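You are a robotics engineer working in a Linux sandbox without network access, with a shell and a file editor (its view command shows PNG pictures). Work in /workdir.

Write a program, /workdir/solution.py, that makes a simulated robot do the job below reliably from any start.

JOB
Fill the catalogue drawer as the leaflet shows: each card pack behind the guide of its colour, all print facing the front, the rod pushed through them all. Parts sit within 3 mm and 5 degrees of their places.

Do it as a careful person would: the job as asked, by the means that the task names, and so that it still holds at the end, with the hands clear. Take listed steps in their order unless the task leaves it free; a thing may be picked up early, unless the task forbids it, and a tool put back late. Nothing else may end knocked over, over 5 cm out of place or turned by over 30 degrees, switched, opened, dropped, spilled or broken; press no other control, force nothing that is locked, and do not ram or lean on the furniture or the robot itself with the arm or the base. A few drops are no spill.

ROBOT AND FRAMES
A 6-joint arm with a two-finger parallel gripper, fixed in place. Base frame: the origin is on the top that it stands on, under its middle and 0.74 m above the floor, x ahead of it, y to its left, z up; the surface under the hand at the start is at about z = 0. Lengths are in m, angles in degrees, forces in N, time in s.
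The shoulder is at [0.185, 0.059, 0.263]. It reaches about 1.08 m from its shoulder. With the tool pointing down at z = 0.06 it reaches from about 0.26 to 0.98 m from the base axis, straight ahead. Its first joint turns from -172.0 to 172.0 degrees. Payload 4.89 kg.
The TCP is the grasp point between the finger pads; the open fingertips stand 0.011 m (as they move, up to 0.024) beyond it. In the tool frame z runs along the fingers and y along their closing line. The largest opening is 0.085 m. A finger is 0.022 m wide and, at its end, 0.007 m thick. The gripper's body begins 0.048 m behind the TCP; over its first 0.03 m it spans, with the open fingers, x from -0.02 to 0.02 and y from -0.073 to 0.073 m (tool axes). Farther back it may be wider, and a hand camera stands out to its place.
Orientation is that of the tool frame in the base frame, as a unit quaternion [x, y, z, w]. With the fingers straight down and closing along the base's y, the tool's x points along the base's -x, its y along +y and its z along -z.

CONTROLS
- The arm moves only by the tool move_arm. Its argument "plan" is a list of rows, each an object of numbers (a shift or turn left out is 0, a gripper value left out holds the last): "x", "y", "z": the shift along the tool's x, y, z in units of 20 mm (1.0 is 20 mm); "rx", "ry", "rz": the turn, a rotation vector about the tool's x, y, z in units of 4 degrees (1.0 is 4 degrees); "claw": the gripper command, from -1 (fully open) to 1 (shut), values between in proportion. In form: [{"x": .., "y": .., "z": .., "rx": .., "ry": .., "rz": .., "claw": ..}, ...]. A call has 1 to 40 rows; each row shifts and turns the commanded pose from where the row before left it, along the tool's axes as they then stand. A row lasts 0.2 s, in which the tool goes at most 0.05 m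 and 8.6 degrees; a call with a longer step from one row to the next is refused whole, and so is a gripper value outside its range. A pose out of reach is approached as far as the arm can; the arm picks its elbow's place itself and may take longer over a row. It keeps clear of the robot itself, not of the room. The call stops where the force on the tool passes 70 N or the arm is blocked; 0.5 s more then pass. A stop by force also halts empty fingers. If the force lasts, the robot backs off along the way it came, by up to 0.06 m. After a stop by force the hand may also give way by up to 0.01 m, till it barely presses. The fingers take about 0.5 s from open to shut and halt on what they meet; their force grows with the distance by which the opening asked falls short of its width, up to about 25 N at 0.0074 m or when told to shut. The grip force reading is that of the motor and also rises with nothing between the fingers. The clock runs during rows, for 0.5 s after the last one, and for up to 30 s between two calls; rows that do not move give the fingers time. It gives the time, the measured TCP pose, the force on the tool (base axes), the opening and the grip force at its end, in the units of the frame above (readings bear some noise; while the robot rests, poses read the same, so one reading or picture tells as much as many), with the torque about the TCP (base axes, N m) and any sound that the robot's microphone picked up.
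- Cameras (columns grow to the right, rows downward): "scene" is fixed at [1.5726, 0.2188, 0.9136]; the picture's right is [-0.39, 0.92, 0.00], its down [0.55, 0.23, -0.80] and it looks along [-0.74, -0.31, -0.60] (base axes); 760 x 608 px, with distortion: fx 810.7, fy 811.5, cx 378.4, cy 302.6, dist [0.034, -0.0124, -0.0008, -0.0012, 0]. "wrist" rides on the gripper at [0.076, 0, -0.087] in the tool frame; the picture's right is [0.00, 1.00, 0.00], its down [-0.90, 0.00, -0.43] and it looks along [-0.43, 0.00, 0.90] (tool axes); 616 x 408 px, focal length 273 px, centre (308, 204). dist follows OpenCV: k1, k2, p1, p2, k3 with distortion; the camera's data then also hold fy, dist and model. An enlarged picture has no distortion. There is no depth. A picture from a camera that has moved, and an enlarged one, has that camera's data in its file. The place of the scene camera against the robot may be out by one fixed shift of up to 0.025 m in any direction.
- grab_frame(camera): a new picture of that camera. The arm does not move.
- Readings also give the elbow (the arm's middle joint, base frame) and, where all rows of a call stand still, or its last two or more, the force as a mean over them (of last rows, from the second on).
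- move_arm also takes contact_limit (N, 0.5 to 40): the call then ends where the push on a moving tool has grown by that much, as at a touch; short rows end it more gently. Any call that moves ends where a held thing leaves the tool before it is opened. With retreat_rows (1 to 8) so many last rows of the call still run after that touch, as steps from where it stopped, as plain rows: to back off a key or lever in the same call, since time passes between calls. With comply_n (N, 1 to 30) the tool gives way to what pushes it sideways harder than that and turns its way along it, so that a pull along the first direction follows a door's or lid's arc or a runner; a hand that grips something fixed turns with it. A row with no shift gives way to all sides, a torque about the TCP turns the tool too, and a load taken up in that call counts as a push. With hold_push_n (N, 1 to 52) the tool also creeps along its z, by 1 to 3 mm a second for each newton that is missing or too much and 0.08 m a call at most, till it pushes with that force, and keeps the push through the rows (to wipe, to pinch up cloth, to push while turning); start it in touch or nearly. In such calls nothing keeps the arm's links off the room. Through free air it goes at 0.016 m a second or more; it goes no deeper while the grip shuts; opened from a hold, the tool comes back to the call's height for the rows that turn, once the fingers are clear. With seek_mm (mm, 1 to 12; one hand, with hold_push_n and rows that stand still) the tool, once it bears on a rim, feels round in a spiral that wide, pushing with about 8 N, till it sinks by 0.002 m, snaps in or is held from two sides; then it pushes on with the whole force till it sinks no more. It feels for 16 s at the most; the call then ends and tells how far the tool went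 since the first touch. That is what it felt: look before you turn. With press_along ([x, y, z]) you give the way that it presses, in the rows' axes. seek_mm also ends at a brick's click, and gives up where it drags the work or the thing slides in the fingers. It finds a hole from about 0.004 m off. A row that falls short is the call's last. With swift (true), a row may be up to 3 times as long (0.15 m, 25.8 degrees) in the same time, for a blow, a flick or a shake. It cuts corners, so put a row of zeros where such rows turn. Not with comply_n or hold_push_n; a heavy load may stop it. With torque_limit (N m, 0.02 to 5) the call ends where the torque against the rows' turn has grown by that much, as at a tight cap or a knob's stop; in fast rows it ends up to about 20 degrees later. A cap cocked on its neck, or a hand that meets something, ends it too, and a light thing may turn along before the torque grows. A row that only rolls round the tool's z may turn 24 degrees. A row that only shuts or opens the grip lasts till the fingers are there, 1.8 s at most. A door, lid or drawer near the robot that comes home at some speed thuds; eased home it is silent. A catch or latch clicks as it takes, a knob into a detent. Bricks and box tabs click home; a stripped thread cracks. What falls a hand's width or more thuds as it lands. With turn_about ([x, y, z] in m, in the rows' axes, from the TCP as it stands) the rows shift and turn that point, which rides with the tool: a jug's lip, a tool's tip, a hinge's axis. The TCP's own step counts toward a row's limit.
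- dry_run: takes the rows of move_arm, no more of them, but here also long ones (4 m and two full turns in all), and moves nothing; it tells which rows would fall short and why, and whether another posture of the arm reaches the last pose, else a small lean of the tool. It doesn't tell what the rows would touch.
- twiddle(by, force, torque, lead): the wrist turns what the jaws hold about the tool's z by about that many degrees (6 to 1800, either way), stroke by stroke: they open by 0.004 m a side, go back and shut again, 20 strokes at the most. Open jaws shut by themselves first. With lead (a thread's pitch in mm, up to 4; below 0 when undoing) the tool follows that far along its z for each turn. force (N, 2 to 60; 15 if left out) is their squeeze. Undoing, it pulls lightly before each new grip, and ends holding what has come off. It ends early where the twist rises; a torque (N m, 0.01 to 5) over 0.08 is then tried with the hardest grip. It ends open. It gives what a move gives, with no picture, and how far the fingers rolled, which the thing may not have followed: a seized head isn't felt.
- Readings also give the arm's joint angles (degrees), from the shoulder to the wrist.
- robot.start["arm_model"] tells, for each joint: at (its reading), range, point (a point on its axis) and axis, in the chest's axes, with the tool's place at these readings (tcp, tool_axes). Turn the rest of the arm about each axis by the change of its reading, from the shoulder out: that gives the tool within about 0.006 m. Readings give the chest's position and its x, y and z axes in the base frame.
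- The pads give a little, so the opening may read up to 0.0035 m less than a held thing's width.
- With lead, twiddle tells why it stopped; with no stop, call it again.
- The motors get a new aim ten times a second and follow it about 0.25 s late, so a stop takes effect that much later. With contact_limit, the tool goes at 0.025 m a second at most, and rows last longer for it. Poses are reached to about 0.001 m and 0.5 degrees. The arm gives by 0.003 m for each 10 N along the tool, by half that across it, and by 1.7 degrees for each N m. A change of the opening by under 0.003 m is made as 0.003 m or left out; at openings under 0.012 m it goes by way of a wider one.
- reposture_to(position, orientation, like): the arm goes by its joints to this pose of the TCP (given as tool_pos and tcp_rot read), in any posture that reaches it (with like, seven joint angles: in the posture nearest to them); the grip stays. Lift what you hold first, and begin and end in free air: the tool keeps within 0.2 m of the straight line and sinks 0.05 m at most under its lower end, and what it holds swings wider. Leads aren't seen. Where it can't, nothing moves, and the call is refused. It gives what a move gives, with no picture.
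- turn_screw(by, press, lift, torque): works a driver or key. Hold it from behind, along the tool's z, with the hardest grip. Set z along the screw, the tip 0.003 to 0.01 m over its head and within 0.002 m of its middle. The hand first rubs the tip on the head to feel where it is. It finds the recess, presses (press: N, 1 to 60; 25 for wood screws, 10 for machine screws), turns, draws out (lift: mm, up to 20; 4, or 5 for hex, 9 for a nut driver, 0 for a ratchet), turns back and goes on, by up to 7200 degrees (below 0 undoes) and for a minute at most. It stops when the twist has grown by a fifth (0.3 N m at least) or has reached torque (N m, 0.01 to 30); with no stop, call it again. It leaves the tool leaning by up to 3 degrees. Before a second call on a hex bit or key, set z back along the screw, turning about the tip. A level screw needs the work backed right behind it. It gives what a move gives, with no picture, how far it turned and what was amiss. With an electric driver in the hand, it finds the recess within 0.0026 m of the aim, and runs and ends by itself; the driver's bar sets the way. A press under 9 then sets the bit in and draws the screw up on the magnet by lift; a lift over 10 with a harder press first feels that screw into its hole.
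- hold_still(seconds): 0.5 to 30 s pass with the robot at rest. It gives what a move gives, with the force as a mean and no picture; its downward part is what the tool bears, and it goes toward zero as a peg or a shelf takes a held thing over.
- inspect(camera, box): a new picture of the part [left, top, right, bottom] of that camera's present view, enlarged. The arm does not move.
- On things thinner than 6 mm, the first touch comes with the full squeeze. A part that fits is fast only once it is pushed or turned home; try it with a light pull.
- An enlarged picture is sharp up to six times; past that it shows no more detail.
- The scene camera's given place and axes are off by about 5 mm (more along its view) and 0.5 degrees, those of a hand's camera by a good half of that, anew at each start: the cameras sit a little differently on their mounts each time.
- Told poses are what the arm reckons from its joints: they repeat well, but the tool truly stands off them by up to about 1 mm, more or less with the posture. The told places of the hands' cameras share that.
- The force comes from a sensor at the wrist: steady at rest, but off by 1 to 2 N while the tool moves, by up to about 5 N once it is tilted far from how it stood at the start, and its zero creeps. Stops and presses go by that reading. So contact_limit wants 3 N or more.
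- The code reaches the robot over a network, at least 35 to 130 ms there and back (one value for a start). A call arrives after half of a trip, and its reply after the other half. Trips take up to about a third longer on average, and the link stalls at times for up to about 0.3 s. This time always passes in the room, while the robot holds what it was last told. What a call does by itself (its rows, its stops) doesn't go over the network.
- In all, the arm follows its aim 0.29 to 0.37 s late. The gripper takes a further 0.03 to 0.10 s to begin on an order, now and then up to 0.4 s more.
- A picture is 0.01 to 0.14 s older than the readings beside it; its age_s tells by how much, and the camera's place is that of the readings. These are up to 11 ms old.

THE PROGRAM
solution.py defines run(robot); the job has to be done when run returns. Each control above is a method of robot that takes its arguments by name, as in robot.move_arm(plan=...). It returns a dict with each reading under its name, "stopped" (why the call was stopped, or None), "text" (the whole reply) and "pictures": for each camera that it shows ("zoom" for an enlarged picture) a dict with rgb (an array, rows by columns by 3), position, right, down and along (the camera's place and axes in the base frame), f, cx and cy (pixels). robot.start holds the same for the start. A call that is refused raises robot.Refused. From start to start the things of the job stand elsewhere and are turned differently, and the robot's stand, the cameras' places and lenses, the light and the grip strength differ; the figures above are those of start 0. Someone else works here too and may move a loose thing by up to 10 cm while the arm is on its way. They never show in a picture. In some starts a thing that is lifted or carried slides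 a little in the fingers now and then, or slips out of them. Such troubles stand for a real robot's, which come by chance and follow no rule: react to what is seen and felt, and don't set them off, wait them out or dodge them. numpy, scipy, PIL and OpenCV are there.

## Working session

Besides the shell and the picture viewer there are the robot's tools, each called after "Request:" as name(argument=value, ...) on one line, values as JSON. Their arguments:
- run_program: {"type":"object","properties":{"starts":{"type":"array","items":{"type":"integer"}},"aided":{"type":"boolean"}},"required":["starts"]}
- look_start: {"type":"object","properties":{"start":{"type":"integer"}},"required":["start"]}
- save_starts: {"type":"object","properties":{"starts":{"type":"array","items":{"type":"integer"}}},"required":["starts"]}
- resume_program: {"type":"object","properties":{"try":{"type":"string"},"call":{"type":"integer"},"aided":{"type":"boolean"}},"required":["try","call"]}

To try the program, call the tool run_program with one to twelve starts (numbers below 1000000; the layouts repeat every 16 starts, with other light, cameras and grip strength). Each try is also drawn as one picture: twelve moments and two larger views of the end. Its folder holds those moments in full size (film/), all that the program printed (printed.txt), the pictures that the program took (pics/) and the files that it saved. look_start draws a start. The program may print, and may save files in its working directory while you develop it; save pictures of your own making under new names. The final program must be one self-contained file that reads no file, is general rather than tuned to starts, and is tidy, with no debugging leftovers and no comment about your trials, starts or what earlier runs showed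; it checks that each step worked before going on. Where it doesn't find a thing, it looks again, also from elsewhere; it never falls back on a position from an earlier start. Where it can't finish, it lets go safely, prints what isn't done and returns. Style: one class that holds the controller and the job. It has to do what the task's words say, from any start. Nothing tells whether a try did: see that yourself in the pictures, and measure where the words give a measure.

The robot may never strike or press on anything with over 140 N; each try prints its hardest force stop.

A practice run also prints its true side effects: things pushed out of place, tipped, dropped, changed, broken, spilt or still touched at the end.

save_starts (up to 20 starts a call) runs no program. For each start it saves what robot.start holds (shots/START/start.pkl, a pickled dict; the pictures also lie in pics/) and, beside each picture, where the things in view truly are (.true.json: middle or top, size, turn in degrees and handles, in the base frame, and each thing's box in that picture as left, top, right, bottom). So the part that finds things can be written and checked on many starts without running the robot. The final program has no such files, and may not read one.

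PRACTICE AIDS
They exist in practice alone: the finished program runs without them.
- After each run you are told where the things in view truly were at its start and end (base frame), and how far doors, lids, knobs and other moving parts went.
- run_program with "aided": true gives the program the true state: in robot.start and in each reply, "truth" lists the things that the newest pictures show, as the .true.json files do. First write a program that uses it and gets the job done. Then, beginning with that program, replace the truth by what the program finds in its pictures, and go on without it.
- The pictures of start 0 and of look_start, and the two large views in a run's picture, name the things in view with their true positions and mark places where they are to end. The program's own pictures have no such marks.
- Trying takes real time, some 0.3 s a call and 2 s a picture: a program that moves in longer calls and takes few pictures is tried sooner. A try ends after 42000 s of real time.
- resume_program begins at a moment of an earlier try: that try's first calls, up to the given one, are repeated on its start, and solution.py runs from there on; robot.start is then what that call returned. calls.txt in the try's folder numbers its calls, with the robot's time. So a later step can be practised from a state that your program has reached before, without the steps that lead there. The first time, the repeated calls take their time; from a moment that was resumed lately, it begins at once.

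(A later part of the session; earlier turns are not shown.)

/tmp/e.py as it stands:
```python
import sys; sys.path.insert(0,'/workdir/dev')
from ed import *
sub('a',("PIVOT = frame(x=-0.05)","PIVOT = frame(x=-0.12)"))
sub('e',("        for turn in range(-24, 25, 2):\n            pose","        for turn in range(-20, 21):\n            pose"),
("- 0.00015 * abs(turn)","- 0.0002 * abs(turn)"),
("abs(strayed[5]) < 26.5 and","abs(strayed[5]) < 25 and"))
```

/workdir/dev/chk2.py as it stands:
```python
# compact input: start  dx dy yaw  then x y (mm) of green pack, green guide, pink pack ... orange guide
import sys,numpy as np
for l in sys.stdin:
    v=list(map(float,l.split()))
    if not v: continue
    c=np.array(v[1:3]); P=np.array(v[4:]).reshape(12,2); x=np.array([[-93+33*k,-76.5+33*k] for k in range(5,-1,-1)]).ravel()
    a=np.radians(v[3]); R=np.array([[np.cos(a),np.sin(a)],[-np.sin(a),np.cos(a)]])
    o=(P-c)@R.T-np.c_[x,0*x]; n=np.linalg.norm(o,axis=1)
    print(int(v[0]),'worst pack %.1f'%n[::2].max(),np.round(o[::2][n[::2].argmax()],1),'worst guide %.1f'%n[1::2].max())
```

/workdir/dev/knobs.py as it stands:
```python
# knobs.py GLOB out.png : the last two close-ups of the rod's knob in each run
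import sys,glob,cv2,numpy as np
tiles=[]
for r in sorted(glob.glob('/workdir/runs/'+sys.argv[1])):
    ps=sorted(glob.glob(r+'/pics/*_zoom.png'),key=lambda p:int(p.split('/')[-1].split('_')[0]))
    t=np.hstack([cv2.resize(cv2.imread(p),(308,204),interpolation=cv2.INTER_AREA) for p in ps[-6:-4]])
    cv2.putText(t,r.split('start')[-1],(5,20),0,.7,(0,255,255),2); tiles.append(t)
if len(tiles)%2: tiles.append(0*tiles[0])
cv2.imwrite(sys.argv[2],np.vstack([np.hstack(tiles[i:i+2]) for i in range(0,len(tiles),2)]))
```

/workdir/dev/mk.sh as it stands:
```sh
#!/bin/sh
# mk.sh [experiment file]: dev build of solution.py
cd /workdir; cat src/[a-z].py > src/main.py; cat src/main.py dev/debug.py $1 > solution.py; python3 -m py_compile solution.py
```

```bash
cd /workdir; cat src/e.py
```

```text
    # ------------------------------------------------------------------------------ the rod

    def rod_at(self, depth):
        """The rod's pose when its tip is that far behind the drawer's front face."""
        return self.poses["drawer"] @ frame(x=FRONT_FACE - depth - ROD_TIP, z=HOLE_HEIGHT)

    def rod_depth(self):
        return FRONT_FACE - apply(inv(self.poses["drawer"]) @ self.poses["rod"], (ROD_TIP, 0, 0))[0]

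    def stroke_end(self, grasp, depth):
        """How deep the hand can bring the rod from that depth on, without a new hold."""
        depths = np.r_[np.arange(depth, ROD_HOME, 0.003), ROD_HOME]
        poses = np.array([self.rod_at(each) @ grasp for each in depths])
        gaps = self.clearance(poses, ["rod"], width_at("rod", grasp) + 0.005, bare=True)
        free = gaps > np.clip(gaps[0] - 0.0005, 0.0015 if depth > 0 else 0.004, 0.004)
        free &= apply(inv(self.poses["drawer"]), poses[:, :3, 3])[:, 0] > FRONT_FACE + 0.027
        return depths[max(np.cumprod(free).sum() - 1, 0)] if reachable(poses[0]) else depth

    def longest_stroke(self, holds, depth, enough):
        """Of holds given as (x, z, tilt, turn), the one that gets the rod farthest, and how far."""
        holds = [hold for hold in holds if self.can_take("rod", pinch(*hold))]
        if not holds:
            return None, depth
        ends = [self.stroke_end(pinch(*hold), depth) for hold in holds]
        best = np.argmax([(end if end < enough else enough + 0.01) - 0.0003 * abs(hold[2])
                          for hold, end in zip(holds, ends)])
        return pinch(*holds[best]), ends[best]

    def rod_grasp(self):
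        """A grasp that takes the rod from where it lies well into the drawer, or None."""
        places = np.arange(-0.03, 0.045, 0.008)
        holds = itertools.product(places, [-0.006], range(0, -31, -5), (180, 0))
        grasp, end = self.longest_stroke(holds, ROD_READY - 0.003, 0.11)
        return grasp if end > 0.04 else None

    def turn_for_rod(self):
        """The least turn of the drawer that leaves the rod room in front of it once it is full."""
        known, drawer, options = self.poses, self.poses["drawer"], []
        lane = np.array([(FRONT_FACE + x, 0, HOLE_HEIGHT) for x in np.arange(0.02, 0.27, 0.01)])
        sides = SHAPES["drawer"].starts[::4, :3]
        for turn in np.arange(-MOST_TURN, MOST_TURN + 1) - self.drawer_turned:
            pose = drawer @ PIVOT @ frame(rz=turn) @ inv(PIVOT)
            ahead = self.room(apply(pose, lane), ["table", "drawer", *SEATS]).min()
            beside = self.room(apply(pose, sides), ["table", "drawer", *self.seated]).min()
            if turn == 0:
                options.append((min(ahead, 0.033) + 0.003, turn, pose))
            elif beside > -0.009:
                # As a last resort, the drawer may shove a neighbour by a few millimetres.
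                shove = max(0.002 - beside, 0)
                options.append((min(ahead, 0.033) - 0.0002 * abs(turn) - 8 * shove, turn, pose))
        try:
            for _, turn, pose in sorted(options, key=lambda option: -option[0]):
                self.poses = {**known, "drawer": pose, **{key: pose @ SEATS[key] for key in PARTS}}
                if self.rod_grasp() is not None:
                    return turn
            raise RuntimeError("there is no room for the rod in front of the drawer")
        finally:
            self.poses = known

    def turn_drawer(self, turn):
        """Swing the drawer's front aside by pushing on the end of its front board."""
        side = -np.sign(turn)
        touch = frame(y=side * 0.088) @ pinch(FRONT_FACE - 0.008, FRONT_TOP - 0.018, turn=-90)
        ready = self.poses["drawer"] @ frame(y=side * 0.007) @ touch
        self.grip(0)
        self.travel(raised(ready, 0.05))
        self.check_drawer([self.close_view("scene", self.outline("drawer"))])
        arc = [self.poses["drawer"] @ PIVOT @ frame(rz=angle) @ inv(PIVOT) @ touch
               for angle in np.linspace(0, turn, 5)]
        if self.feel([(ready, 0.008)]):
            self.drawer_turned += turn
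            self.feel([(pose, 0.004) for pose in arc], 25)
            self.poses["drawer"] = level(self.aim @ inv(touch))
            self.move(self.poses["drawer"] @ frame(y=side * 0.007) @ touch)
        self.lift(0.09)

    def clear_way(self):
        for _ in range(5):
            self.locate_drawer()
            turn = self.turn_for_rod()
            if turn == 0:
                return
            self.turn_drawer(turn)
        raise RuntimeError("there is no room for the rod in front of the drawer")

    def plan_ahead(self):
        """Make room for the rod while the drawer is empty, as packs creep when it is pushed."""
        for _ in range(3):
            try:
                self.locate_guides()
                self.locate_rod()
                return self.clear_way()
            except RuntimeError as trouble:
                print(f"While making room for the rod: {trouble}.")
                self.rise(0.23)

    def return_rod(self):
        """Lay a fallen rod back into its cradle, where the fingers can reach well round it."""
        rest = max(level(self.poses["cradle"]) @ ROD_IN_CRADLE,
                   key=lambda pose: pose[:3, 0] @ self.poses["rod"][:3, 0])
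        places, depths = (0.05, 0.03, 0.005, -0.02, 0.118, -0.08), (0.006, 0.0025, 0.0005)
        for tilt, x, depth, turn in itertools.product((0, -8, -16), places, depths, (0, 180)):
            grasp = pinch(x, -depth, tilt, turn)
            if self.can_take("rod", grasp) and reachable(rest @ grasp, raised(rest @ grasp, 0.05)):
                self.carry("rod", grasp, rest)
                return self.locate_rod()
        self.drag_clear("rod")

    def take_rod(self):
        if not self.locate_rod() and self.rod_grasp() is None:
            self.return_rod()
        self.clear_way()
        self.pick("rod", self.rod_grasp(), IN_SLOT)
        heights = np.arange(0.012, 0.05, 0.002)
        gaps = self.clearance(np.array([raised(self.aim, z) for z in heights]))
        self.lift(heights[gaps.argmax()])

    def show_rod(self):
        """Hold the rod over the drawer, across the scene camera's view, and measure it there."""
        place = self.poses["drawer"][:2, 3]
        across = heading(self.lenses["scene"].told)
        options = [frame(*place, 0.14, rz=across + turn) @ inv(self.in_hand) for turn in (0, 180)]
        self.travel(max(options, key=lambda pose: (reachable(pose), -len(sweep(self.aim, pose)))))
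        self.check_hold()

    def way_to_hole(self):
        """Tool poses that bring the rod down, with its knob swung aside if need be, and in line."""
        grasp, ready, ways = inv(self.in_hand), self.rod_at(ROD_READY), []
        for swing in range(-24, 25, 2):
            beside = ready @ frame(ROD_TIP, 0, 0.005, rz=swing) @ frame(-ROD_TIP) @ grasp
            ways.append(np.r_[sweep(raised(beside, 0.11), beside, 0.005),
                              sweep(beside, ready @ grasp, 0.005)])
        return min(ways, key=lambda way: overreach(way) + 0.02 * len(way)
                   + (np.maximum(1 - self.clearance(way) / 0.02, 0) ** 3).sum())

    def start_rod(self):
        """Bring the rod's tip through the drawer's front, and on as far as one grip allows."""
        if self.held != "rod":
            self.take_rod()
        self.show_rod()
        way = self.way_to_hole()
        if not reachable(way[0]):
            self.put_back()
            raise RuntimeError("the rod has slid too far in the fingers")
        self.travel(way[0])
        try:
            if not self.follow(way, contact_limit=4):
                raise RuntimeError("the rod met something on its way down")
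            self.check_drawer([self.close_view("scene", self.outline("drawer"))])
            self.enter_hole()
        except RuntimeError:
            if self.held:
                self.threaded = 0.0
                self.follow(way[norm(way - self.aim, axis=(1, 2)).argmin()::-1])
            raise
        self.threaded = self.rod_depth()
        self.release()

    def enter_hole(self):
        """Push the rod in; if it has tipped in the fingers, feel for the hole and just start it."""
        grasp = inv(self.in_hand)
        fingers = frame(x=grasp[0, 3])
        end = self.threaded = self.stroke_end(grasp, 0.012)
        for droop in (0, 1, -1, 2, -2, 3, 4, 5, 6, 7):
            hold = fingers @ frame(ry=-droop) @ inv(fingers) @ grasp
            legs = [(self.rod_at(depth) @ hold, pace)
                    for depth, pace in ((-0.006, 0.003), (0.012, 0.0015), (end, 0.003))]
            if self.feel(legs[:2], 6):
                self.feel(legs[2:], 8)
                return
            self.move(*legs[0])
            end = min(end, 0.022)
        raise RuntimeError("the rod doesn't go into its hole")

    def resting_rod(self, depth):
        """The threaded rod's pose: its knob hangs down as far as the holes or the table let it."""
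        sag = np.degrees(min(ROD_PLAY / max(depth - 0.008, 0.008), 0.0092 / (0.25 - depth)))
        hole = frame(FRONT_FACE, 0, ROD_REST, ry=sag if depth < 0.175 else 0)
        return self.poses["drawer"] @ hole @ frame(x=-depth - ROD_TIP)

    def gauge_rod(self):
        """Measure how deep the rod is in: about where it was left or, failing that, anywhere."""
        for depths in ([self.threaded], np.linspace(0.015, ROD_HOME, 15)):
            guess = self.poses["rod"] = self.resting_rod(depths[0])
            outside = boxes_mm((1000 * (ROD_TIP + depths[0]), 130, -20, 20, 0, 9))[0]
            views = [self.look_at(apply(guess, corners(outside)), guess[:3, :3] @ (0.05, y, 0.24))
                     for y in (-0.06, 0.06)]
            self.check_drawer([self.close_view("scene", self.outline("drawer"))])
            if self.refit(views, "rod", IN_HOLE, *map(self.resting_rod, depths)):
                self.threaded = min(self.rod_depth(), ROD_HOME)
                self.poses["rod"] = self.resting_rod(self.threaded)
                return
        self.threaded = 0.0
        self.lose("rod")

    def push_knob(self):
        """Where there is no room to hold the rod, push on its end with the fingers shut."""
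        self.grip(0)
        first, last = self.poses["rod"] @ frame(x=0.005), self.resting_rod(ROD_HOME + 0.003)
        touches = [pinch(ROD_KNOB + 0.013, -0.003, tilt, turn)
                   for tilt in (10, 0, -10, -20) for turn in (180, 0)]
        for share, touch in itertools.product((1, 0.6, 0.3), touches):
            path = sweep(first @ touch, last @ touch, 0.0015)
            path = path[:int(share * len(path))]
            above = raised(path[0], 0.04)
            if reachable(above, *path) and self.clearance(path, ["rod"]).min() > 0.002:
                self.travel(above)
                if self.feel([(path[0], 0.005)]):
                    self.follow(path, contact_limit=5)
                    self.poses["rod"] = self.tool @ inv(touch)
                    self.threaded = min(self.rod_depth(), ROD_HOME)
                    self.move(self.poses["rod"] @ frame(x=0.003) @ touch)
                return self.lift(0.12)
        raise RuntimeError("there is no room to push the rod")

    def advance_rod(self):
        """Take a new hold, lift the rod level so that it doesn't drag the packs, and push it on.

        Tells whether that stroke was meant to bring it home.
        """
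        places = [*np.arange(ROD_COLLAR - 0.018, ROD_TIP + self.threaded + 0.035, -0.012), ROD_KNOB]
        holds = itertools.product(places, [-0.004], range(30, -31, -10), (180, 0))
        grasp, end = self.longest_stroke(holds, self.threaded, ROD_HOME)
        if end < min(self.threaded + 0.01, ROD_HOME):
            self.push_knob()
            return True
        self.hover("rod", grasp)
        self.close_on("rod", grasp)
        legs = [(self.threaded, 0.002), (max(self.threaded, end - 0.005), 0.003),
                (end + 0.003 * (end == ROD_HOME), 0.0007)]
        try:
            self.feel([(raised(self.rod_at(depth), -0.0005) @ grasp, pace)
                       for depth, pace in legs], 5)
        finally:
            self.poses["rod"] = self.tool @ inv(grasp)
            self.threaded = min(self.rod_depth(), ROD_HOME)
        self.release()
        return end == ROD_HOME

    def thread_rod(self):
        if "drawer" not in self.poses:
            self.locate_drawer()
        if self.threaded <= 0:
            self.start_rod()
        self.gauge_rod()
        for _ in range(8):
            last_stroke = self.advance_rod()
            self.gauge_rod()
            if last_stroke and self.threaded > ROD_HOME - 0.002:
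                self.seated.append("rod")
                return
        raise RuntimeError("the rod doesn't go all the way in")

    # ------------------------------------------------------------------------------ the job

    def persist(self, step, *arguments):
        """Do a step. After a setback, draw back and go at it again; if it recurs, grip anew."""
        setbacks = []
        while len(setbacks) < 7:
            try:
                if setbacks:
                    print(f"Trying again: {setbacks[-1]}.")
                    self.rise(0.23)
                    if self.held and setbacks[-1] in setbacks[:-1]:
                        self.put_back()
                return step(*arguments)
            except RuntimeError as trouble:
                setbacks.append(str(trouble))
        raise RuntimeError(setbacks[-1])

    def check_all(self):
        views = self.locate_drawer() + [self.close_view("scene", self.outline("drawer"))]
        self.seated = ["rod"] + [name for name in PARTS if self.sits_right(views, name)]

    def let_go(self):
        try:
            if self.held:
                self.put_back()
            self.rise(0.23)
        except (RuntimeError, self.robot.Refused) as trouble:
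            print(f"While letting go: {trouble}.")

    def run(self):
        try:
            self.persist(self.get_bearings)
            self.plan_ahead()
            for name in PARTS:
                self.persist(self.file_part, name)
            self.persist(self.thread_rod)
            self.persist(self.check_all)
        except Exception as trouble:
            print(f"Stopping: {trouble}.")
            self.let_go()
        missing = [name for name in (*PARTS, "rod") if name not in self.seated]
        print(f"Not in place: {', '.join(missing)}." if missing else "The drawer is filled.")


def run(robot):
    DrawerJob(robot).run()
```

```bash
cd /workdir; sh dev/mk.sh; cp src/main.py solution.py; cp src/main.py dev/solution_v87.py; wc -l solution.py; grep -c "truth\|pickle\|open(" solution.py
```

```text
1794 solution.py
0
```

Request:
run_program(starts=[310,311,312,313,314,315,316,317,318,319,320,321], aided=false)

```text
start 310: the program ran to its end; ended at 889 s after 490 calls; force stops 0; side effects: none; picture: runs/088_start310/film.png
truly, at the start (base frame, m): catalogue drawer middle [0.462, -0.324, 0.044], turned 153.0 degrees; green card pack middle [0.733, -0.283, 0.038], turned -178.0 degrees; green guide board middle [0.057, -0.279, 0.053], turned 165.0 degrees; pink card pack middle [0.9, -0.142, 0.038], turned -146.0 degrees; pink guide board middle [0.219, -0.292, 0.053], turned 165.0 degrees; yellow card pack middle [0.724, -0.38, 0.038], turned 17.0 degrees; yellow guide board middle [0.203, -0.35, 0.053], turned 165.0 degrees; blue card pack middle [0.92, -0.353, 0.038], turned 173.0 degrees; blue guide board middle [0.065, -0.25, 0.053], turned 165.0 degrees; white card pack middle [0.642, -0.118, 0.038],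 turned -178.0 degrees; white guide board middle [0.049, -0.308, 0.053], turned 165.0 degrees; orange card pack middle [0.87, -0.235, 0.038], turned -175.0 degrees; orange guide board middle [0.211, -0.321, 0.053], turned 165.0 degrees; brass drawer rod middle [0.298, -0.065, 0.022], turned 162.0 degrees; rod cradle middle [0.279, -0.058, 0.013], turned 162.0 degrees; leaflet middle [0.54, -0.569, 0.133], turned 180.0 degrees
truly, at the end (base frame, m): catalogue drawer middle [0.462, -0.324, 0.044], turned 153.0 degrees; green card pack middle [0.397, -0.292, 0.044], turned -116.0 degrees; green guide board middle [0.383, -0.285, 0.054], turned -117.0 degrees; pink card pack middle [0.426, -0.306, 0.044], turned -116.0 degrees; pink guide board middle [0.412, -0.299, 0.054], turned -117.0 degrees; yellow card pack middle [0.456, -0.322, 0.044], turned -117.0 degrees; yellow guide board middle [0.441, -0.314, 0.054], turned -117.0 degrees; blue card pack middle [0.486, -0.336, 0.044], turned -117.0 degrees; blue guide board middle [0.471, -0.328, 0.054], turned -117.0 degrees; white card pack middle [0.515, -0.35, 0.044], turned -116.0 degrees; white guide board middle [0.501, -0.342, 0.054], turned -117.0 degrees; orange card pack middle [0.544, -0.365, 0.044], turned -117.0 degrees; orange guide board middle [0.53, -0.358, 0.054], turned -117.0 degrees; leaflet middle [0.54, -0.569, 0.133], turned 180.0 degrees; rod cradle middle [0.279, -0.058, 0.013], turned 162.0 degrees; slotted stand middle [0.134, -0.3, 0.011], turned 165.0 degrees
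Trying again: the blue pack slipped out of the fingers.
Trying again: the green pack slipped out of the fingers.
The drawer is filled.

start 311: the program ran to its end; ended at 709 s after 396 calls; force stops 0; side effects: none; picture: runs/088_start311/film.png
truly, at the start (base frame, m): catalogue drawer middle [0.461, -0.358, 0.044], turned 179.0 degrees; green card pack middle [0.704, -0.363, 0.038], turned -164.0 degrees; green guide board middle [0.075, -0.402, 0.053], turned 164.0 degrees; pink card pack middle [0.823, -0.171, 0.038], turned -177.0 degrees; pink guide board middle [0.237, -0.416, 0.053], turned 164.0 degrees; yellow card pack middle [0.676, -0.459, 0.038], turned -172.0 degrees; yellow guide board middle [0.221, -0.474, 0.053], turned 164.0 degrees; blue card pack middle [0.855, -0.474, 0.038], turned 159.0 degrees; blue guide board middle [0.083, -0.373, 0.053], turned 164.0 degrees; white card pack middle [0.631, -0.18, 0.038], turned -156.0 degrees; white guide board middle [0.067, -0.431, 0.053], turned 164.0 degrees; orange card pack middle [0.851, -0.256, 0.038], turned -158.0 degrees; orange guide board middle [0.229, -0.445, 0.053], turned 164.0 degrees; brass drawer rod middle [0.288, -0.117, 0.022], turned -172.0 degrees; rod cradle middle [0.268, -0.119, 0.013], turned -172.0 degrees
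truly, at the end (base frame, m): catalogue drawer middle [0.46, -0.352, 0.044], turned 176.0 degrees; green card pack middle [0.388, -0.346, 0.044], turned -94.0 degrees; green guide board middle [0.372, -0.346, 0.054], turned -94.0 degrees; pink card pack middle [0.42, -0.35, 0.044], turned -94.0 degrees; pink guide board middle [0.405, -0.348, 0.054], turned -94.0 degrees; yellow card pack middle [0.454, -0.351, 0.044], turned -94.0 degrees; yellow guide board middle [0.437, -0.351, 0.054], turned -94.0 degrees; blue card pack middle [0.487, -0.354, 0.044], turned -94.0 degrees; blue guide board middle [0.471, -0.352, 0.054], turned -94.0 degrees; white card pack middle [0.52, -0.356, 0.044], turned -94.0 degrees; white guide board middle [0.503, -0.355, 0.054], turned -94.0 degrees; orange card pack middle [0.552, -0.358, 0.044], turned -94.0 degrees; orange guide board middle [0.536, -0.357, 0.054], turned -94.0 degrees; rod cradle middle [0.268, -0.12, 0.013], turned -172.0 degrees; leaflet middle [0.555, -0.606, 0.133], turned -178.0 degrees; slotted stand middle [0.152, -0.423, 0.011], turned 164.0 degrees
The drawer is filled.

start 312: the program ran to its end; ended at 739 s after 410 calls; force stops 0; side effects: none; picture: runs/088_start312/film.png
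truly, at the start (base frame, m): catalogue drawer middle [0.434, -0.346, 0.044], turned -168.0 degrees; green card pack middle [0.65, -0.328, 0.038], turned -177.0 degrees; green guide board middle [0.002, -0.33, 0.053], turned -177.0 degrees; pink card pack middle [0.776, -0.162, 0.038], turned -168.0 degrees; pink guide board middle [0.16, -0.291, 0.053], turned -177.0 degrees; yellow card pack middle [0.712, -0.427, 0.038], turned -81.0 degrees; yellow guide board middle [0.163, -0.351, 0.053], turned -177.0 degrees; blue card pack middle [0.835, -0.456, 0.038], turned 167.0 degrees; blue guide board middle [0.0, -0.3, 0.053], turned -177.0 degrees; white card pack middle [0.574, -0.146, 0.038], turned 146.0 degrees; white guide board middle [0.003, -0.36, 0.053], turned -177.0 degrees; orange card pack middle [0.856, -0.263, 0.038], turned -161.0 degrees; orange guide board middle [0.161, -0.321, 0.053], turned -177.0 degrees; brass drawer rod middle [0.332, -0.07, 0.022], turned 168.0 degrees; rod cradle middle [0.313, -0.065, 0.013], turned 168.0 degrees
truly, at the end (base frame, m): catalogue drawer middle [0.434, -0.349, 0.044], turned -167.0 degrees; green card pack middle [0.363, -0.365, 0.044], turned -77.0 degrees; green guide board middle [0.348, -0.369, 0.054], turned -77.0 degrees; pink card pack middle [0.4, -0.358, 0.044], turned -77.0 degrees; pink guide board middle [0.38, -0.363, 0.054], turned -77.0 degrees; yellow card pack middle [0.427, -0.351, 0.044], turned -77.0 degrees; yellow guide board middle [0.413, -0.355, 0.054], turned -77.0 degrees; blue card pack middle [0.46, -0.344, 0.044], turned -77.0 degrees; blue guide board middle [0.444, -0.347, 0.054], turned -77.0 degrees; white card pack middle [0.492, -0.336, 0.044], turned -77.0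 degrees; white guide board middle [0.477, -0.339, 0.054], turned -77.0 degrees; orange card pack middle [0.525, -0.328, 0.044], turned -77.0 degrees; orange guide board middle [0.508, -0.332, 0.054], turned -77.0 degrees; rod cradle middle [0.313, -0.065, 0.013], turned 168.0 degrees; leaflet middle [0.489, -0.61, 0.133], turned 178.0 degrees; slotted stand middle [0.082, -0.325, 0.011], turned -177.0 degrees
The drawer is filled.

start 313: the program ran to its end; ended at 757 s after 425 calls; force stops 0; side effects: none; picture: runs/088_start313/film.png
truly, at the start (base frame, m): catalogue drawer middle [0.504, -0.377, 0.044], turned -171.0 degrees; green card pack middle [0.721, -0.361, 0.038], turned 172.0 degrees; green guide board middle [0.071, -0.43, 0.053], turned -179.0 degrees; pink card pack middle [0.795, -0.24, 0.038], turned 80.0 degrees; pink guide board middle [0.23, -0.397, 0.053], turned -179.0 degrees; yellow card pack middle [0.736, -0.444, 0.038], turned -176.0 degrees; yellow guide board middle [0.232, -0.457, 0.053], turned -179.0 degrees; blue card pack middle [0.886, -0.491, 0.038], turned -145.0 degrees; blue guide board middle [0.071, -0.4, 0.053], turned -179.0 degrees; white card pack middle [0.656, -0.156, 0.038], turned 66.0 degrees; white guide board middle [0.072, -0.46, 0.053], turned -179.0 degrees; orange card pack middle [0.902, -0.301, 0.038], turned -175.0 degrees; orange guide board middle [0.231, -0.427, 0.053], turned -179.0 degrees; brass drawer rod middle [0.318, -0.146, 0.022], turned -168.0 degrees; rod cradle middle [0.299, -0.15, 0.013], turned -168.0 degrees; slotted stand middle [0.151, -0.428, 0.011], turned -179.0 degrees
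truly, at the end (base frame, m): catalogue drawer middle [0.491, -0.298, 0.044], turned 173.0 degrees; green card pack middle [0.42, -0.291, 0.044], turned -97.0 degrees; green guide board middle [0.404, -0.287, 0.054], turned -97.0 degrees; pink card pack middle [0.452, -0.293, 0.044], turned -97.0 degrees; pink guide board middle [0.436, -0.29, 0.054], turned -97.0 degrees; yellow card pack middle [0.485, -0.297, 0.044], turned -97.0 degrees; yellow guide board middle [0.469, -0.295, 0.054], turned -97.0 degrees; blue card pack middle [0.517, -0.302, 0.044], turned -97.0 degrees; blue guide board middle [0.502, -0.299, 0.054], turned -97.0 degrees; white card pack middle [0.551, -0.305, 0.044], turned -97.0 degrees; white guide board middle [0.534, -0.303, 0.054], turned -97.0 degrees; orange card pack middle [0.583, -0.309, 0.044], turned -97.0 degrees; orange guide board middle [0.567, -0.307, 0.054], turned -97.0 degrees; rod cradle middle [0.299, -0.151, 0.013], turned -168.0 degrees; leaflet middle [0.55, -0.618, 0.133], turned 179.0 degrees
While making room for the rod: the drawer isn't where it was.
The drawer is filled.

start 314: the program ran to its end; ended at 722 s after 414 calls; force stops 0; side effects: none; picture: runs/088_start314/film.png
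truly, at the start (base frame, m): catalogue drawer middle [0.447, -0.366, 0.044], turned 159.0 degrees; green card pack middle [0.674, -0.348, 0.038], turned 177.0 degrees; green guide board middle [0.024, -0.471, 0.053], turned -156.0 degrees; pink card pack middle [0.834, -0.147, 0.038], turned -178.0 degrees; pink guide board middle [0.158, -0.378, 0.053], turned -156.0 degrees; yellow card pack middle [0.681, -0.433, 0.038], turned -40.0 degrees; yellow guide board middle [0.182, -0.433, 0.053], turned -156.0 degrees; blue card pack middle [0.82, -0.531, 0.038], turned -164.0 degrees; blue guide board middle [0.012, -0.443, 0.053], turned -156.0 degrees; white card pack middle [0.649, -0.185, 0.038], turned 159.0 degrees; white guide board middle [0.036, -0.498, 0.053], turned -156.0 degrees; orange card pack middle [0.819, -0.442, 0.038], turned -156.0 degrees; orange guide board middle [0.17, -0.405, 0.053], turned -156.0 degrees; brass drawer rod middle [0.3, -0.128, 0.022], turned 162.0 degrees; rod cradle middle [0.281, -0.121, 0.013], turned 162.0 degrees
truly, at the end (base frame, m): catalogue drawer middle [0.447, -0.366, 0.044], turned 159.0 degrees; green card pack middle [0.381, -0.339, 0.044], turned -111.0 degrees; green guide board middle [0.364, -0.335, 0.054], turned -111.0 degrees; pink card pack middle [0.41, -0.351, 0.044], turned -111.0 degrees; pink guide board middle [0.395, -0.347, 0.054], turned -111.0 degrees; yellow card pack middle [0.442, -0.364, 0.044], turned -111.0 degrees; yellow guide board middle [0.426, -0.358, 0.054], turned -111.0 degrees; blue card pack middle [0.472, -0.376, 0.044], turned -111.0 degrees; blue guide board middle [0.458, -0.369, 0.054], turned -111.0 degrees; white card pack middle [0.503, -0.387, 0.044],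 turned -111.0 degrees; white guide board middle [0.488, -0.381, 0.054], turned -111.0 degrees; orange card pack middle [0.534, -0.399, 0.044], turned -111.0 degrees; orange guide board middle [0.518, -0.393, 0.054], turned -111.0 degrees; leaflet middle [0.525, -0.597, 0.133], turned 180.0 degrees; rod cradle middle [0.28, -0.122, 0.013], turned 161.0 degrees
The drawer is filled.

start 315: the program ran to its end; ended at 734 s after 398 calls; force stops 0; side effects: none; picture: runs/088_start315/film.png
truly, at the start (base frame, m): catalogue drawer middle [0.436, -0.365, 0.044], turned -179.0 degrees; green card pack middle [0.661, -0.366, 0.038], turned 175.0 degrees; green guide board middle [0.031, -0.438, 0.053], turned -177.0 degrees; pink card pack middle [0.811, -0.204, 0.038], turned -154.0 degrees; pink guide board middle [0.189, -0.399, 0.053], turned -177.0 degrees; yellow card pack middle [0.641, -0.413, 0.038], turned -180.0 degrees; yellow guide board middle [0.193, -0.459, 0.053], turned -177.0 degrees; blue card pack middle [0.831, -0.478, 0.038], turned 165.0 degrees; blue guide board middle [0.03, -0.408, 0.053], turned -177.0 degrees; white card pack middle [0.553, -0.175, 0.038], turned 82.0 degrees; white guide board middle [0.033, -0.468, 0.053], turned -177.0 degrees; orange card pack middle [0.849, -0.335, 0.038], turned 32.0 degrees; orange guide board middle [0.191, -0.429, 0.053], turned -177.0 degrees; brass drawer rod middle [0.269, -0.227, 0.022], turned 173.0 degrees; leaflet middle [0.535, -0.58, 0.133], turned -178.0 degrees; rod cradle middle [0.249, -0.224, 0.013], turned 173.0 degrees
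truly, at the end (base frame, m): catalogue drawer middle [0.434, -0.355, 0.044], turned 177.0 degrees; green card pack middle [0.361, -0.35, 0.044], turned -93.0 degrees; green guide board middle [0.346, -0.35, 0.054], turned -93.0 degrees; pink card pack middle [0.395, -0.353, 0.044], turned -93.0 degrees; pink guide board middle [0.378, -0.353, 0.054], turned -93.0 degrees; yellow card pack middle [0.428, -0.354, 0.044], turned -93.0 degrees; yellow guide board middle [0.411, -0.354, 0.054], turned -93.0 degrees; blue card pack middle [0.459, -0.356, 0.044], turned -93.0 degrees; blue guide board middle [0.444, -0.355, 0.054], turned -93.0 degrees; white card pack middle [0.493, -0.358, 0.044], turned -93.0 degrees; white guide board middle [0.477, -0.357, 0.054], turned -93.0 degrees; orange card pack middle [0.526, -0.36, 0.044], turned -93.0 degrees; orange guide board middle [0.51, -0.358, 0.054], turned -93.0 degrees; rod cradle middle [0.249, -0.224, 0.013], turned 173.0 degrees; leaflet middle [0.535, -0.58, 0.133], turned -178.0 degrees; slotted stand middle [0.111, -0.433, 0.011], turned -177.0 degrees
The drawer is filled.

start 316: the program ran to its end; ended at 825 s after 453 calls; force stops 0; side effects: none; picture: runs/088_start316/film.png
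truly, at the start (base frame, m): catalogue drawer middle [0.464, -0.369, 0.044], turned -178.0 degrees; green card pack middle [0.669, -0.331, 0.038], turned 179.0 degrees; green guide board middle [0.054, -0.414, 0.053], turned -168.0 degrees; pink card pack middle [0.873, -0.219, 0.038], turned -163.0 degrees; pink guide board middle [0.204, -0.352, 0.053], turned -168.0 degrees; yellow card pack middle [0.715, -0.415, 0.038], turned 137.0 degrees; yellow guide board middle [0.217, -0.411, 0.053], turned -168.0 degrees; blue card pack middle [0.886, -0.443, 0.038], turned -154.0 degrees; blue guide board middle [0.048, -0.385, 0.053], turned -168.0 degrees; white card pack middle [0.617, -0.167, 0.038], turned 16.0 degrees; white guide board middle [0.06, -0.443, 0.053], turned -168.0 degrees; orange card pack middle [0.819, -0.299, 0.038], turned -16.0 degrees; orange guide board middle [0.21, -0.382, 0.053], turned -168.0 degrees; brass drawer rod middle [0.272, -0.094, 0.022], turned 147.0 degrees; leaflet middle [0.523, -0.603, 0.133], turned -180.0 degrees; slotted stand middle [0.132, -0.398, 0.011], turned -168.0 degrees
truly, at the end (base frame, m): catalogue drawer middle [0.461, -0.403, 0.044], turned -165.0 degrees; green card pack middle [0.391, -0.421, 0.044], turned -75.0 degrees; green guide board middle [0.375, -0.425, 0.054], turned -76.0 degrees; pink card pack middle [0.423, -0.413, 0.044], turned -76.0 degrees; pink guide board middle [0.407, -0.418, 0.054], turned -75.0 degrees; yellow card pack middle [0.455, -0.405, 0.044], turned -75.0 degrees; yellow guide board middle [0.439, -0.41, 0.054], turned -75.0 degrees; blue card pack middle [0.487, -0.397, 0.044], turned -75.0 degrees; blue guide board middle [0.472, -0.4, 0.054], turned -76.0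 degrees; white card pack middle [0.519, -0.388, 0.044], turned -76.0 degrees; white guide board middle [0.504, -0.392, 0.054], turned -75.0 degrees; orange card pack middle [0.552, -0.38, 0.044], turned -76.0 degrees; orange guide board middle [0.535, -0.385, 0.054], turned -75.0 degrees; leaflet middle [0.523, -0.603, 0.133], turned -180.0 degrees; slotted stand middle [0.132, -0.398, 0.011], turned -168.0 degrees; rod cradle middle [0.255, -0.083, 0.013], turned 147.0 degrees
Trying again: the blue pack slipped out of the fingers.
Trying again: the pink guide slipped out of the fingers.
The drawer is filled.

start 317: the program ran to its end; ended at 782 s after 437 calls; force stops 0; side effects: none; picture: runs/088_start317/film.png
truly, at the start (base frame, m): catalogue drawer middle [0.517, -0.359, 0.044], turned 175.0 degrees; green card pack middle [0.721, -0.367, 0.038], turned -172.0 degrees; green guide board middle [0.104, -0.393, 0.053], turned -175.0 degrees; pink card pack middle [0.834, -0.161, 0.038], turned -43.0 degrees; pink guide board middle [0.261, -0.349, 0.053], turned -175.0 degrees; yellow card pack middle [0.731, -0.42, 0.038], turned -177.0 degrees; yellow guide board middle [0.266, -0.409, 0.053], turned -175.0 degrees; blue card pack middle [0.884, -0.448, 0.038], turned 173.0 degrees; blue guide board middle [0.101, -0.363, 0.053], turned -175.0 degrees; white card pack middle [0.661, -0.153, 0.038], turned -173.0 degrees; white guide board middle [0.106, -0.423, 0.053], turned -175.0 degrees; orange card pack middle [0.915, -0.304, 0.038], turned -162.0 degrees; orange guide board middle [0.263, -0.379, 0.053], turned -175.0 degrees; brass drawer rod middle [0.317, -0.155, 0.022], turned -147.0 degrees; rod cradle middle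 [0.3, -0.166, 0.013], turned -147.0 degrees; leaflet middle [0.49, -0.58, 0.133], turned 178.0 degrees
truly, at the end (base frame, m): catalogue drawer middle [0.513, -0.337, 0.044], turned 166.0 degrees; green card pack middle [0.443, -0.32, 0.044], turned -104.0 degrees; green guide board middle [0.427, -0.314, 0.054], turned -104.0 degrees; pink card pack middle [0.475, -0.327, 0.044], turned -104.0 degrees; pink guide board middle [0.459, -0.322, 0.054], turned -104.0 degrees; yellow card pack middle [0.507, -0.335, 0.044], turned -104.0 degrees; yellow guide board middle [0.491, -0.331, 0.054], turned -104.0 degrees; blue card pack middle [0.538, -0.344, 0.044], turned -104.0 degrees; blue guide board middle [0.523, -0.338, 0.054], turned -104.0 degrees; white card pack middle [0.571, -0.351, 0.044], turned -104.0 degrees; white guide board middle [0.555, -0.347, 0.054], turned -104.0 degrees; orange card pack middle [0.604, -0.36, 0.044], turned -104.0 degrees; orange guide board middle [0.587, -0.356, 0.054], turned -104.0 degrees; leaflet middle [0.49, -0.58, 0.133], turned 178.0 degrees; rod cradle middle [0.3, -0.166, 0.013], turned -147.0 degrees; slotted stand middle [0.184, -0.386, 0.011], turned -175.0 degrees
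Trying again: the orange guide slipped out of the fingers.
Trying again: the pink pack met something on its way down.
The drawer is filled.

start 318: the program ran to its end; ended at 867 s after 474 calls; force stops 0; side effects: none; picture: runs/088_start318/film.png
truly, at the start (base frame, m): catalogue drawer middle [0.426, -0.344, 0.044], turned 172.0 degrees; green card pack middle [0.676, -0.341, 0.038], turned 175.0 degrees; green guide board middle [0.032, -0.348, 0.053], turned 171.0 degrees; pink card pack middle [0.849, -0.2, 0.038], turned 146.0 degrees; pink guide board middle [0.194, -0.343, 0.053], turned 171.0 degrees; yellow card pack middle [0.691, -0.44, 0.038], turned -176.0 degrees; yellow guide board middle [0.185, -0.403, 0.053], turned 171.0 degrees; blue card pack middle [0.877, -0.459, 0.038], turned -150.0 degrees; blue guide board middle [0.036, -0.318, 0.053], turned 171.0 degrees; white card pack middle [0.693, -0.22, 0.038], turned -173.0 degrees; white guide board middle [0.027, -0.377, 0.053], turned 171.0 degrees; orange card pack middle [0.822, -0.357, 0.038], turned -163.0 degrees; orange guide board middle [0.19, -0.373, 0.053], turned 171.0 degrees; brass drawer rod middle [0.325, -0.155, 0.022], turned -163.0 degrees; rod cradle middle [0.305, -0.161, 0.013], turned -163.0 degrees
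truly, at the end (base frame, m): catalogue drawer middle [0.425, -0.336, 0.044], turned 169.0 degrees; green card pack middle [0.355, -0.321, 0.044], turned -101.0 degrees; green guide board middle [0.338, -0.319, 0.054], turned -101.0 degrees; pink card pack middle [0.387, -0.328, 0.044], turned -102.0 degrees; pink guide board middle [0.371, -0.325, 0.054], turned -101.0 degrees; yellow card pack middle [0.419, -0.335, 0.044], turned -101.0 degrees; yellow guide board middle [0.403, -0.332, 0.054], turned -102.0 degrees; blue card pack middle [0.451, -0.341, 0.044], turned -101.0 degrees; blue guide board middle [0.435, -0.337, 0.054], turned -101.0 degrees; white card pack middle [0.484, -0.348, 0.044], turned -101.0 degrees; white guide board middle [0.468, -0.345, 0.054], turned -101.0 degrees; orange card pack middle [0.516, -0.354, 0.044], turned -101.0 degrees; orange guide board middle [0.5, -0.351, 0.054], turned -101.0 degrees; brass drawer rod middle [0.415, -0.333, 0.017], turned 169.0 degrees; rod cradle middle [0.305, -0.161, 0.013], turned -163.0 degrees; leaflet middle [0.58, -0.62, 0.133], turned -179.0 degrees
Trying again: the yellow pack slipped out of the fingers.
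Trying again: the green pack slipped out of the fingers.
The drawer is filled.

start 319: the program ran to its end; ended at 772 s after 417 calls; force stops 0; side effects: none; picture: runs/088_start319/film.png
truly, at the start (base frame, m): catalogue drawer middle [0.511, -0.285, 0.044], turned -180.0 degrees; green card pack middle [0.72, -0.295, 0.038], turned -178.0 degrees; green guide board middle [0.121, -0.311, 0.053], turned -175.0 degrees; pink card pack middle [0.898, -0.218, 0.038], turned 170.0 degrees; pink guide board middle [0.278, -0.269, 0.053], turned -175.0 degrees; yellow card pack middle [0.797, -0.376, 0.038], turned -33.0 degrees; yellow guide board middle [0.283, -0.328, 0.053], turned -175.0 degrees; blue card pack middle [0.842, -0.508, 0.038], turned -50.0 degrees; blue guide board middle [0.119, -0.281, 0.053], turned -175.0 degrees; white card pack middle [0.742, -0.113, 0.038], turned 142.0 degrees; white guide board middle [0.124, -0.341, 0.053], turned -175.0 degrees; orange card pack middle [0.882, -0.293, 0.038], turned 174.0 degrees; orange guide board middle [0.281, -0.298, 0.053], turned -175.0 degrees; brass drawer rod middle [0.314, -0.083, 0.022], turned -176.0 degrees; leaflet middle [0.422, -0.568, 0.133], turned 180.0 degrees; slotted stand middle [0.201, -0.305, 0.011], turned -175.0 degrees
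truly, at the end (base frame, m): catalogue drawer middle [0.506, -0.25, 0.044], turned 166.0 degrees; green card pack middle [0.437, -0.232, 0.044], turned -103.0 degrees; green guide board middle [0.421, -0.229, 0.054], turned -104.0 degrees; pink card pack middle [0.468, -0.241, 0.044], turned -104.0 degrees; pink guide board middle [0.453, -0.238, 0.054], turned -104.0 degrees; yellow card pack middle [0.5, -0.25, 0.044], turned -104.0 degrees; yellow guide board middle [0.485, -0.246, 0.054], turned -104.0 degrees; blue card pack middle [0.532, -0.256, 0.044], turned -103.0 degrees; blue guide board middle [0.516, -0.254, 0.054], turned -103.0 degrees; white card pack middle [0.564, -0.264, 0.044], turned -104.0 degrees; white guide board middle [0.549, -0.26, 0.054], turned -104.0 degrees; orange card pack middle [0.597, -0.272, 0.044], turned -104.0 degrees; orange guide board middle [0.58, -0.269, 0.054], turned -104.0 degrees; rod cradle middle [0.294, -0.085, 0.013], turned -176.0 degrees; leaflet middle [0.422, -0.568, 0.133], turned 180.0 degrees; slotted stand middle [0.201, -0.305, 0.011], turned -175.0 degrees
The drawer is filled.

start 320: the program ran to its end; ended at 831 s after 454 calls; force stops 0; side effects: none; picture: runs/088_start320/film.png
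truly, at the start (base frame, m): catalogue drawer middle [0.495, -0.215, 0.044], turned -180.0 degrees; green card pack middle [0.719, -0.214, 0.038], turned -180.0 degrees; green guide board middle [0.118, -0.299, 0.053], turned -178.0 degrees; pink card pack middle [0.86, -0.043, 0.038], turned 143.0 degrees; pink guide board middle [0.277, -0.263, 0.053], turned -178.0 degrees; yellow card pack middle [0.746, -0.355, 0.038], turned 166.0 degrees; yellow guide board middle [0.279, -0.323, 0.053], turned -178.0 degrees; blue card pack middle [0.921, -0.413, 0.038], turned 158.0 degrees; blue guide board middle [0.117, -0.269, 0.053], turned -178.0 degrees; white card pack middle [0.573, -0.096, 0.038], turned -11.0 degrees; white guide board middle [0.119, -0.329, 0.053], turned -178.0 degrees; orange card pack middle [0.922, -0.194, 0.038], turned 146.0 degrees; orange guide board middle [0.278, -0.293, 0.053], turned -178.0 degrees; brass drawer rod middle [0.352, -0.052, 0.022], turned 167.0 degrees; slotted stand middle [0.198, -0.296, 0.011], turned -178.0 degrees; leaflet middle [0.546, -0.515, 0.133], turned -178.0 degrees
truly, at the end (base frame, m): catalogue drawer middle [0.495, -0.214, 0.044], turned 179.0 degrees; green card pack middle [0.423, -0.212, 0.044], turned -90.0 degrees; green guide board middle [0.407, -0.212, 0.054], turned -90.0 degrees; pink card pack middle [0.456, -0.213, 0.044], turned -91.0 degrees; pink guide board middle [0.44, -0.213, 0.054], turned -90.0 degrees; yellow card pack middle [0.489, -0.214, 0.044], turned -91.0 degrees; yellow guide board middle [0.472, -0.213, 0.054], turned -91.0 degrees; blue card pack middle [0.522, -0.214, 0.044], turned -91.0 degrees; blue guide board middle [0.506, -0.214, 0.054], turned -90.0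 degrees; white card pack middle [0.555, -0.214, 0.044], turned -90.0 degrees; white guide board middle [0.538, -0.215, 0.054], turned -91.0 degrees; orange card pack middle [0.588, -0.214, 0.044], turned -91.0 degrees; orange guide board middle [0.571, -0.213, 0.054], turned -90.0 degrees; rod cradle middle [0.332, -0.047, 0.013], turned 167.0 degrees; leaflet middle [0.546, -0.515, 0.133], turned -178.0 degrees; slotted stand middle [0.198, -0.296, 0.011], turned -178.0 degrees
Trying again: the blue guide slipped out of the fingers.
The drawer is filled.

start 321: the program ran to its end; ended at 811 s after 436 calls; force stops 0; side effects: none; picture: runs/088_start321/film.png
truly, at the start (base frame, m): catalogue drawer middle [0.492, -0.298, 0.044], turned 177.0 degrees; green card pack middle [0.694, -0.292, 0.038], turned 177.0 degrees; green guide board middle [0.116, -0.338, 0.053], turned 178.0 degrees; pink card pack middle [0.916, -0.124, 0.038], turned -147.0 degrees; pink guide board middle [0.277, -0.314, 0.053], turned 178.0 degrees; yellow card pack middle [0.722, -0.377, 0.038], turned 152.0 degrees; yellow guide board middle [0.274, -0.374, 0.053], turned 178.0 degrees; blue card pack middle [0.863, -0.368, 0.038], turned -27.0 degrees; blue guide board middle [0.117, -0.308, 0.053], turned 178.0 degrees; white card pack middle [0.73, -0.165, 0.038], turned -179.0 degrees; white guide board middle [0.114, -0.368, 0.053], turned 178.0 degrees; orange card pack middle [0.857, -0.264, 0.038], turned -160.0 degrees; orange guide board middle [0.275, -0.344, 0.053], turned 178.0 degrees; brass drawer rod middle [0.335, -0.072, 0.022], turned -151.0 degrees; rod cradle middle [0.317, -0.082, 0.013], turned -151.0 degrees
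truly, at the end (base frame, m): catalogue drawer middle [0.49, -0.287, 0.044], turned 172.0 degrees; green card pack middle [0.418, -0.278, 0.044], turned -98.0 degrees; green guide board middle [0.403, -0.276, 0.054], turned -98.0 degrees; pink card pack middle [0.452, -0.282, 0.044], turned -98.0 degrees; pink guide board middle [0.435, -0.28, 0.054], turned -98.0 degrees; yellow card pack middle [0.484, -0.287, 0.044], turned -98.0 degrees; yellow guide board middle [0.468, -0.284, 0.054], turned -98.0 degrees; blue card pack middle [0.517, -0.29, 0.044], turned -97.0 degrees; blue guide board middle [0.501, -0.288, 0.054], turned -97.0 degrees; white card pack middle [0.55, -0.295, 0.044], turned -98.0 degrees; white guide board middle [0.533, -0.293, 0.054], turned -98.0 degrees; orange card pack middle [0.583, -0.299, 0.044], turned -97.0 degrees; orange guide board middle [0.566, -0.297, 0.054], turned -98.0 degrees; leaflet middle [0.567, -0.56, 0.133], turned -177.0 degrees; rod cradle middle [0.317, -0.081, 0.013], turned -151.0 degrees; slotted stand middle [0.196, -0.341, 0.011], turned 178.0 degrees
Trying again: the rod slipped out of the fingers.
The drawer is filled.
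```

```bash
cd /workdir; python3 dev/chk2.py <<'E'
310 462 -324 153 397 -292 383 -285 426 -306 412 -299 456 -322 441 -314 486 -336 471 -328 515 -350 501 -342 544 -365 530 -358
311 460 -352 176 388 -346 372 -346 420 -350 405 -348 454 -351 437 -351 487 -354 471 -352 520 -356 503 -355 552 -358 536 -357
312 434 -349 -167 363 -365 348 -369 400 -358 380 -363 427 -351 413 -355 460 -344 444 -347 492 -336 477 -339 525 -328 508 -332
313 491 -298 173 420 -291 404 -287 452 -293 436 -290 485 -297 469 -295 517 -302 502 -299 551 -305 534 -303 583 -309 567 -307
314 447 -366 159 381 -339 364 -335 410 -351 395 -347 442 -364 426 -358 472 -376 458 -369 503 -387 488 -381 534 -399 518 -393
315 434 -355 177 361 -350 346 -350 395 -353 378 -353 428 -354 411 -354 459 -356 444 -355 493 -358 477 -357 526 -360 510 -358
316 461 -403 -165 391 -421 375 -425 423 -413 407 -418 455 -405 439 -410 487 -397 472 -400 519 -388 504 -392 552 -380 535 -385
317 513 -337 166 443 -320 427 -314 475 -327 459 -322 507 -335 491 -331 538 -344 523 -338 571 -351 555 -347 604 -360 587 -356
318 425 -336 169 355 -321 338 -319 387 -328 371 -325 419 -335 403 -332 451 -341 435 -337 484 -348 468 -345 516 -354 500 -351
319 506 -250 166 437 -232 421 -229 468 -241 453 -238 500 -250 485 -246 532 -256 516 -254 564 -264 549 -260 597 -272 580 -269
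320 495 -214 179 423 -212 407 -212 456 -213 440 -213 489 -214 472 -213 522 -214 506 -214 555 -214 538 -215 588 -214 571 -213
321 490 -287 172 418 -278 403 -276 452 -282 435 -280 484 -287 468 -284 517 -290 501 -288 550 -295 533 -293 583 -299 566 -297
E
python3 dev/knobs.py '088_*' /tmp/k.png
```

```text
310 worst pack 1.5 [ 1.3 -0.7] worst guide 1.8
311 worst pack 1.3 [1.  0.8] worst guide 0.9
312 worst pack 4.0 [-3.8  1.1] worst guide 1.5
313 worst pack 1.8 [-0.7  1.7] worst guide 1.2
314 worst pack 1.7 [-0.7 -1.6] worst guide 1.4
315 worst pack 2.0 [ 2.  -0.3] worst guide 1.1
316 worst pack 1.6 [-0.9  1.3] worst guide 1.8
317 worst pack 1.3 [1.  0.7] worst guide 1.6
318 worst pack 1.4 [-0.4 -1.4] worst guide 1.0
319 worst pack 1.5 [-0.2  1.5] worst guide 1.7
320 worst pack 1.6 [ 0.  -1.6] worst guide 2.4
321 worst pack 1.3 [-0.8 -1.1] worst guide 1.5
```

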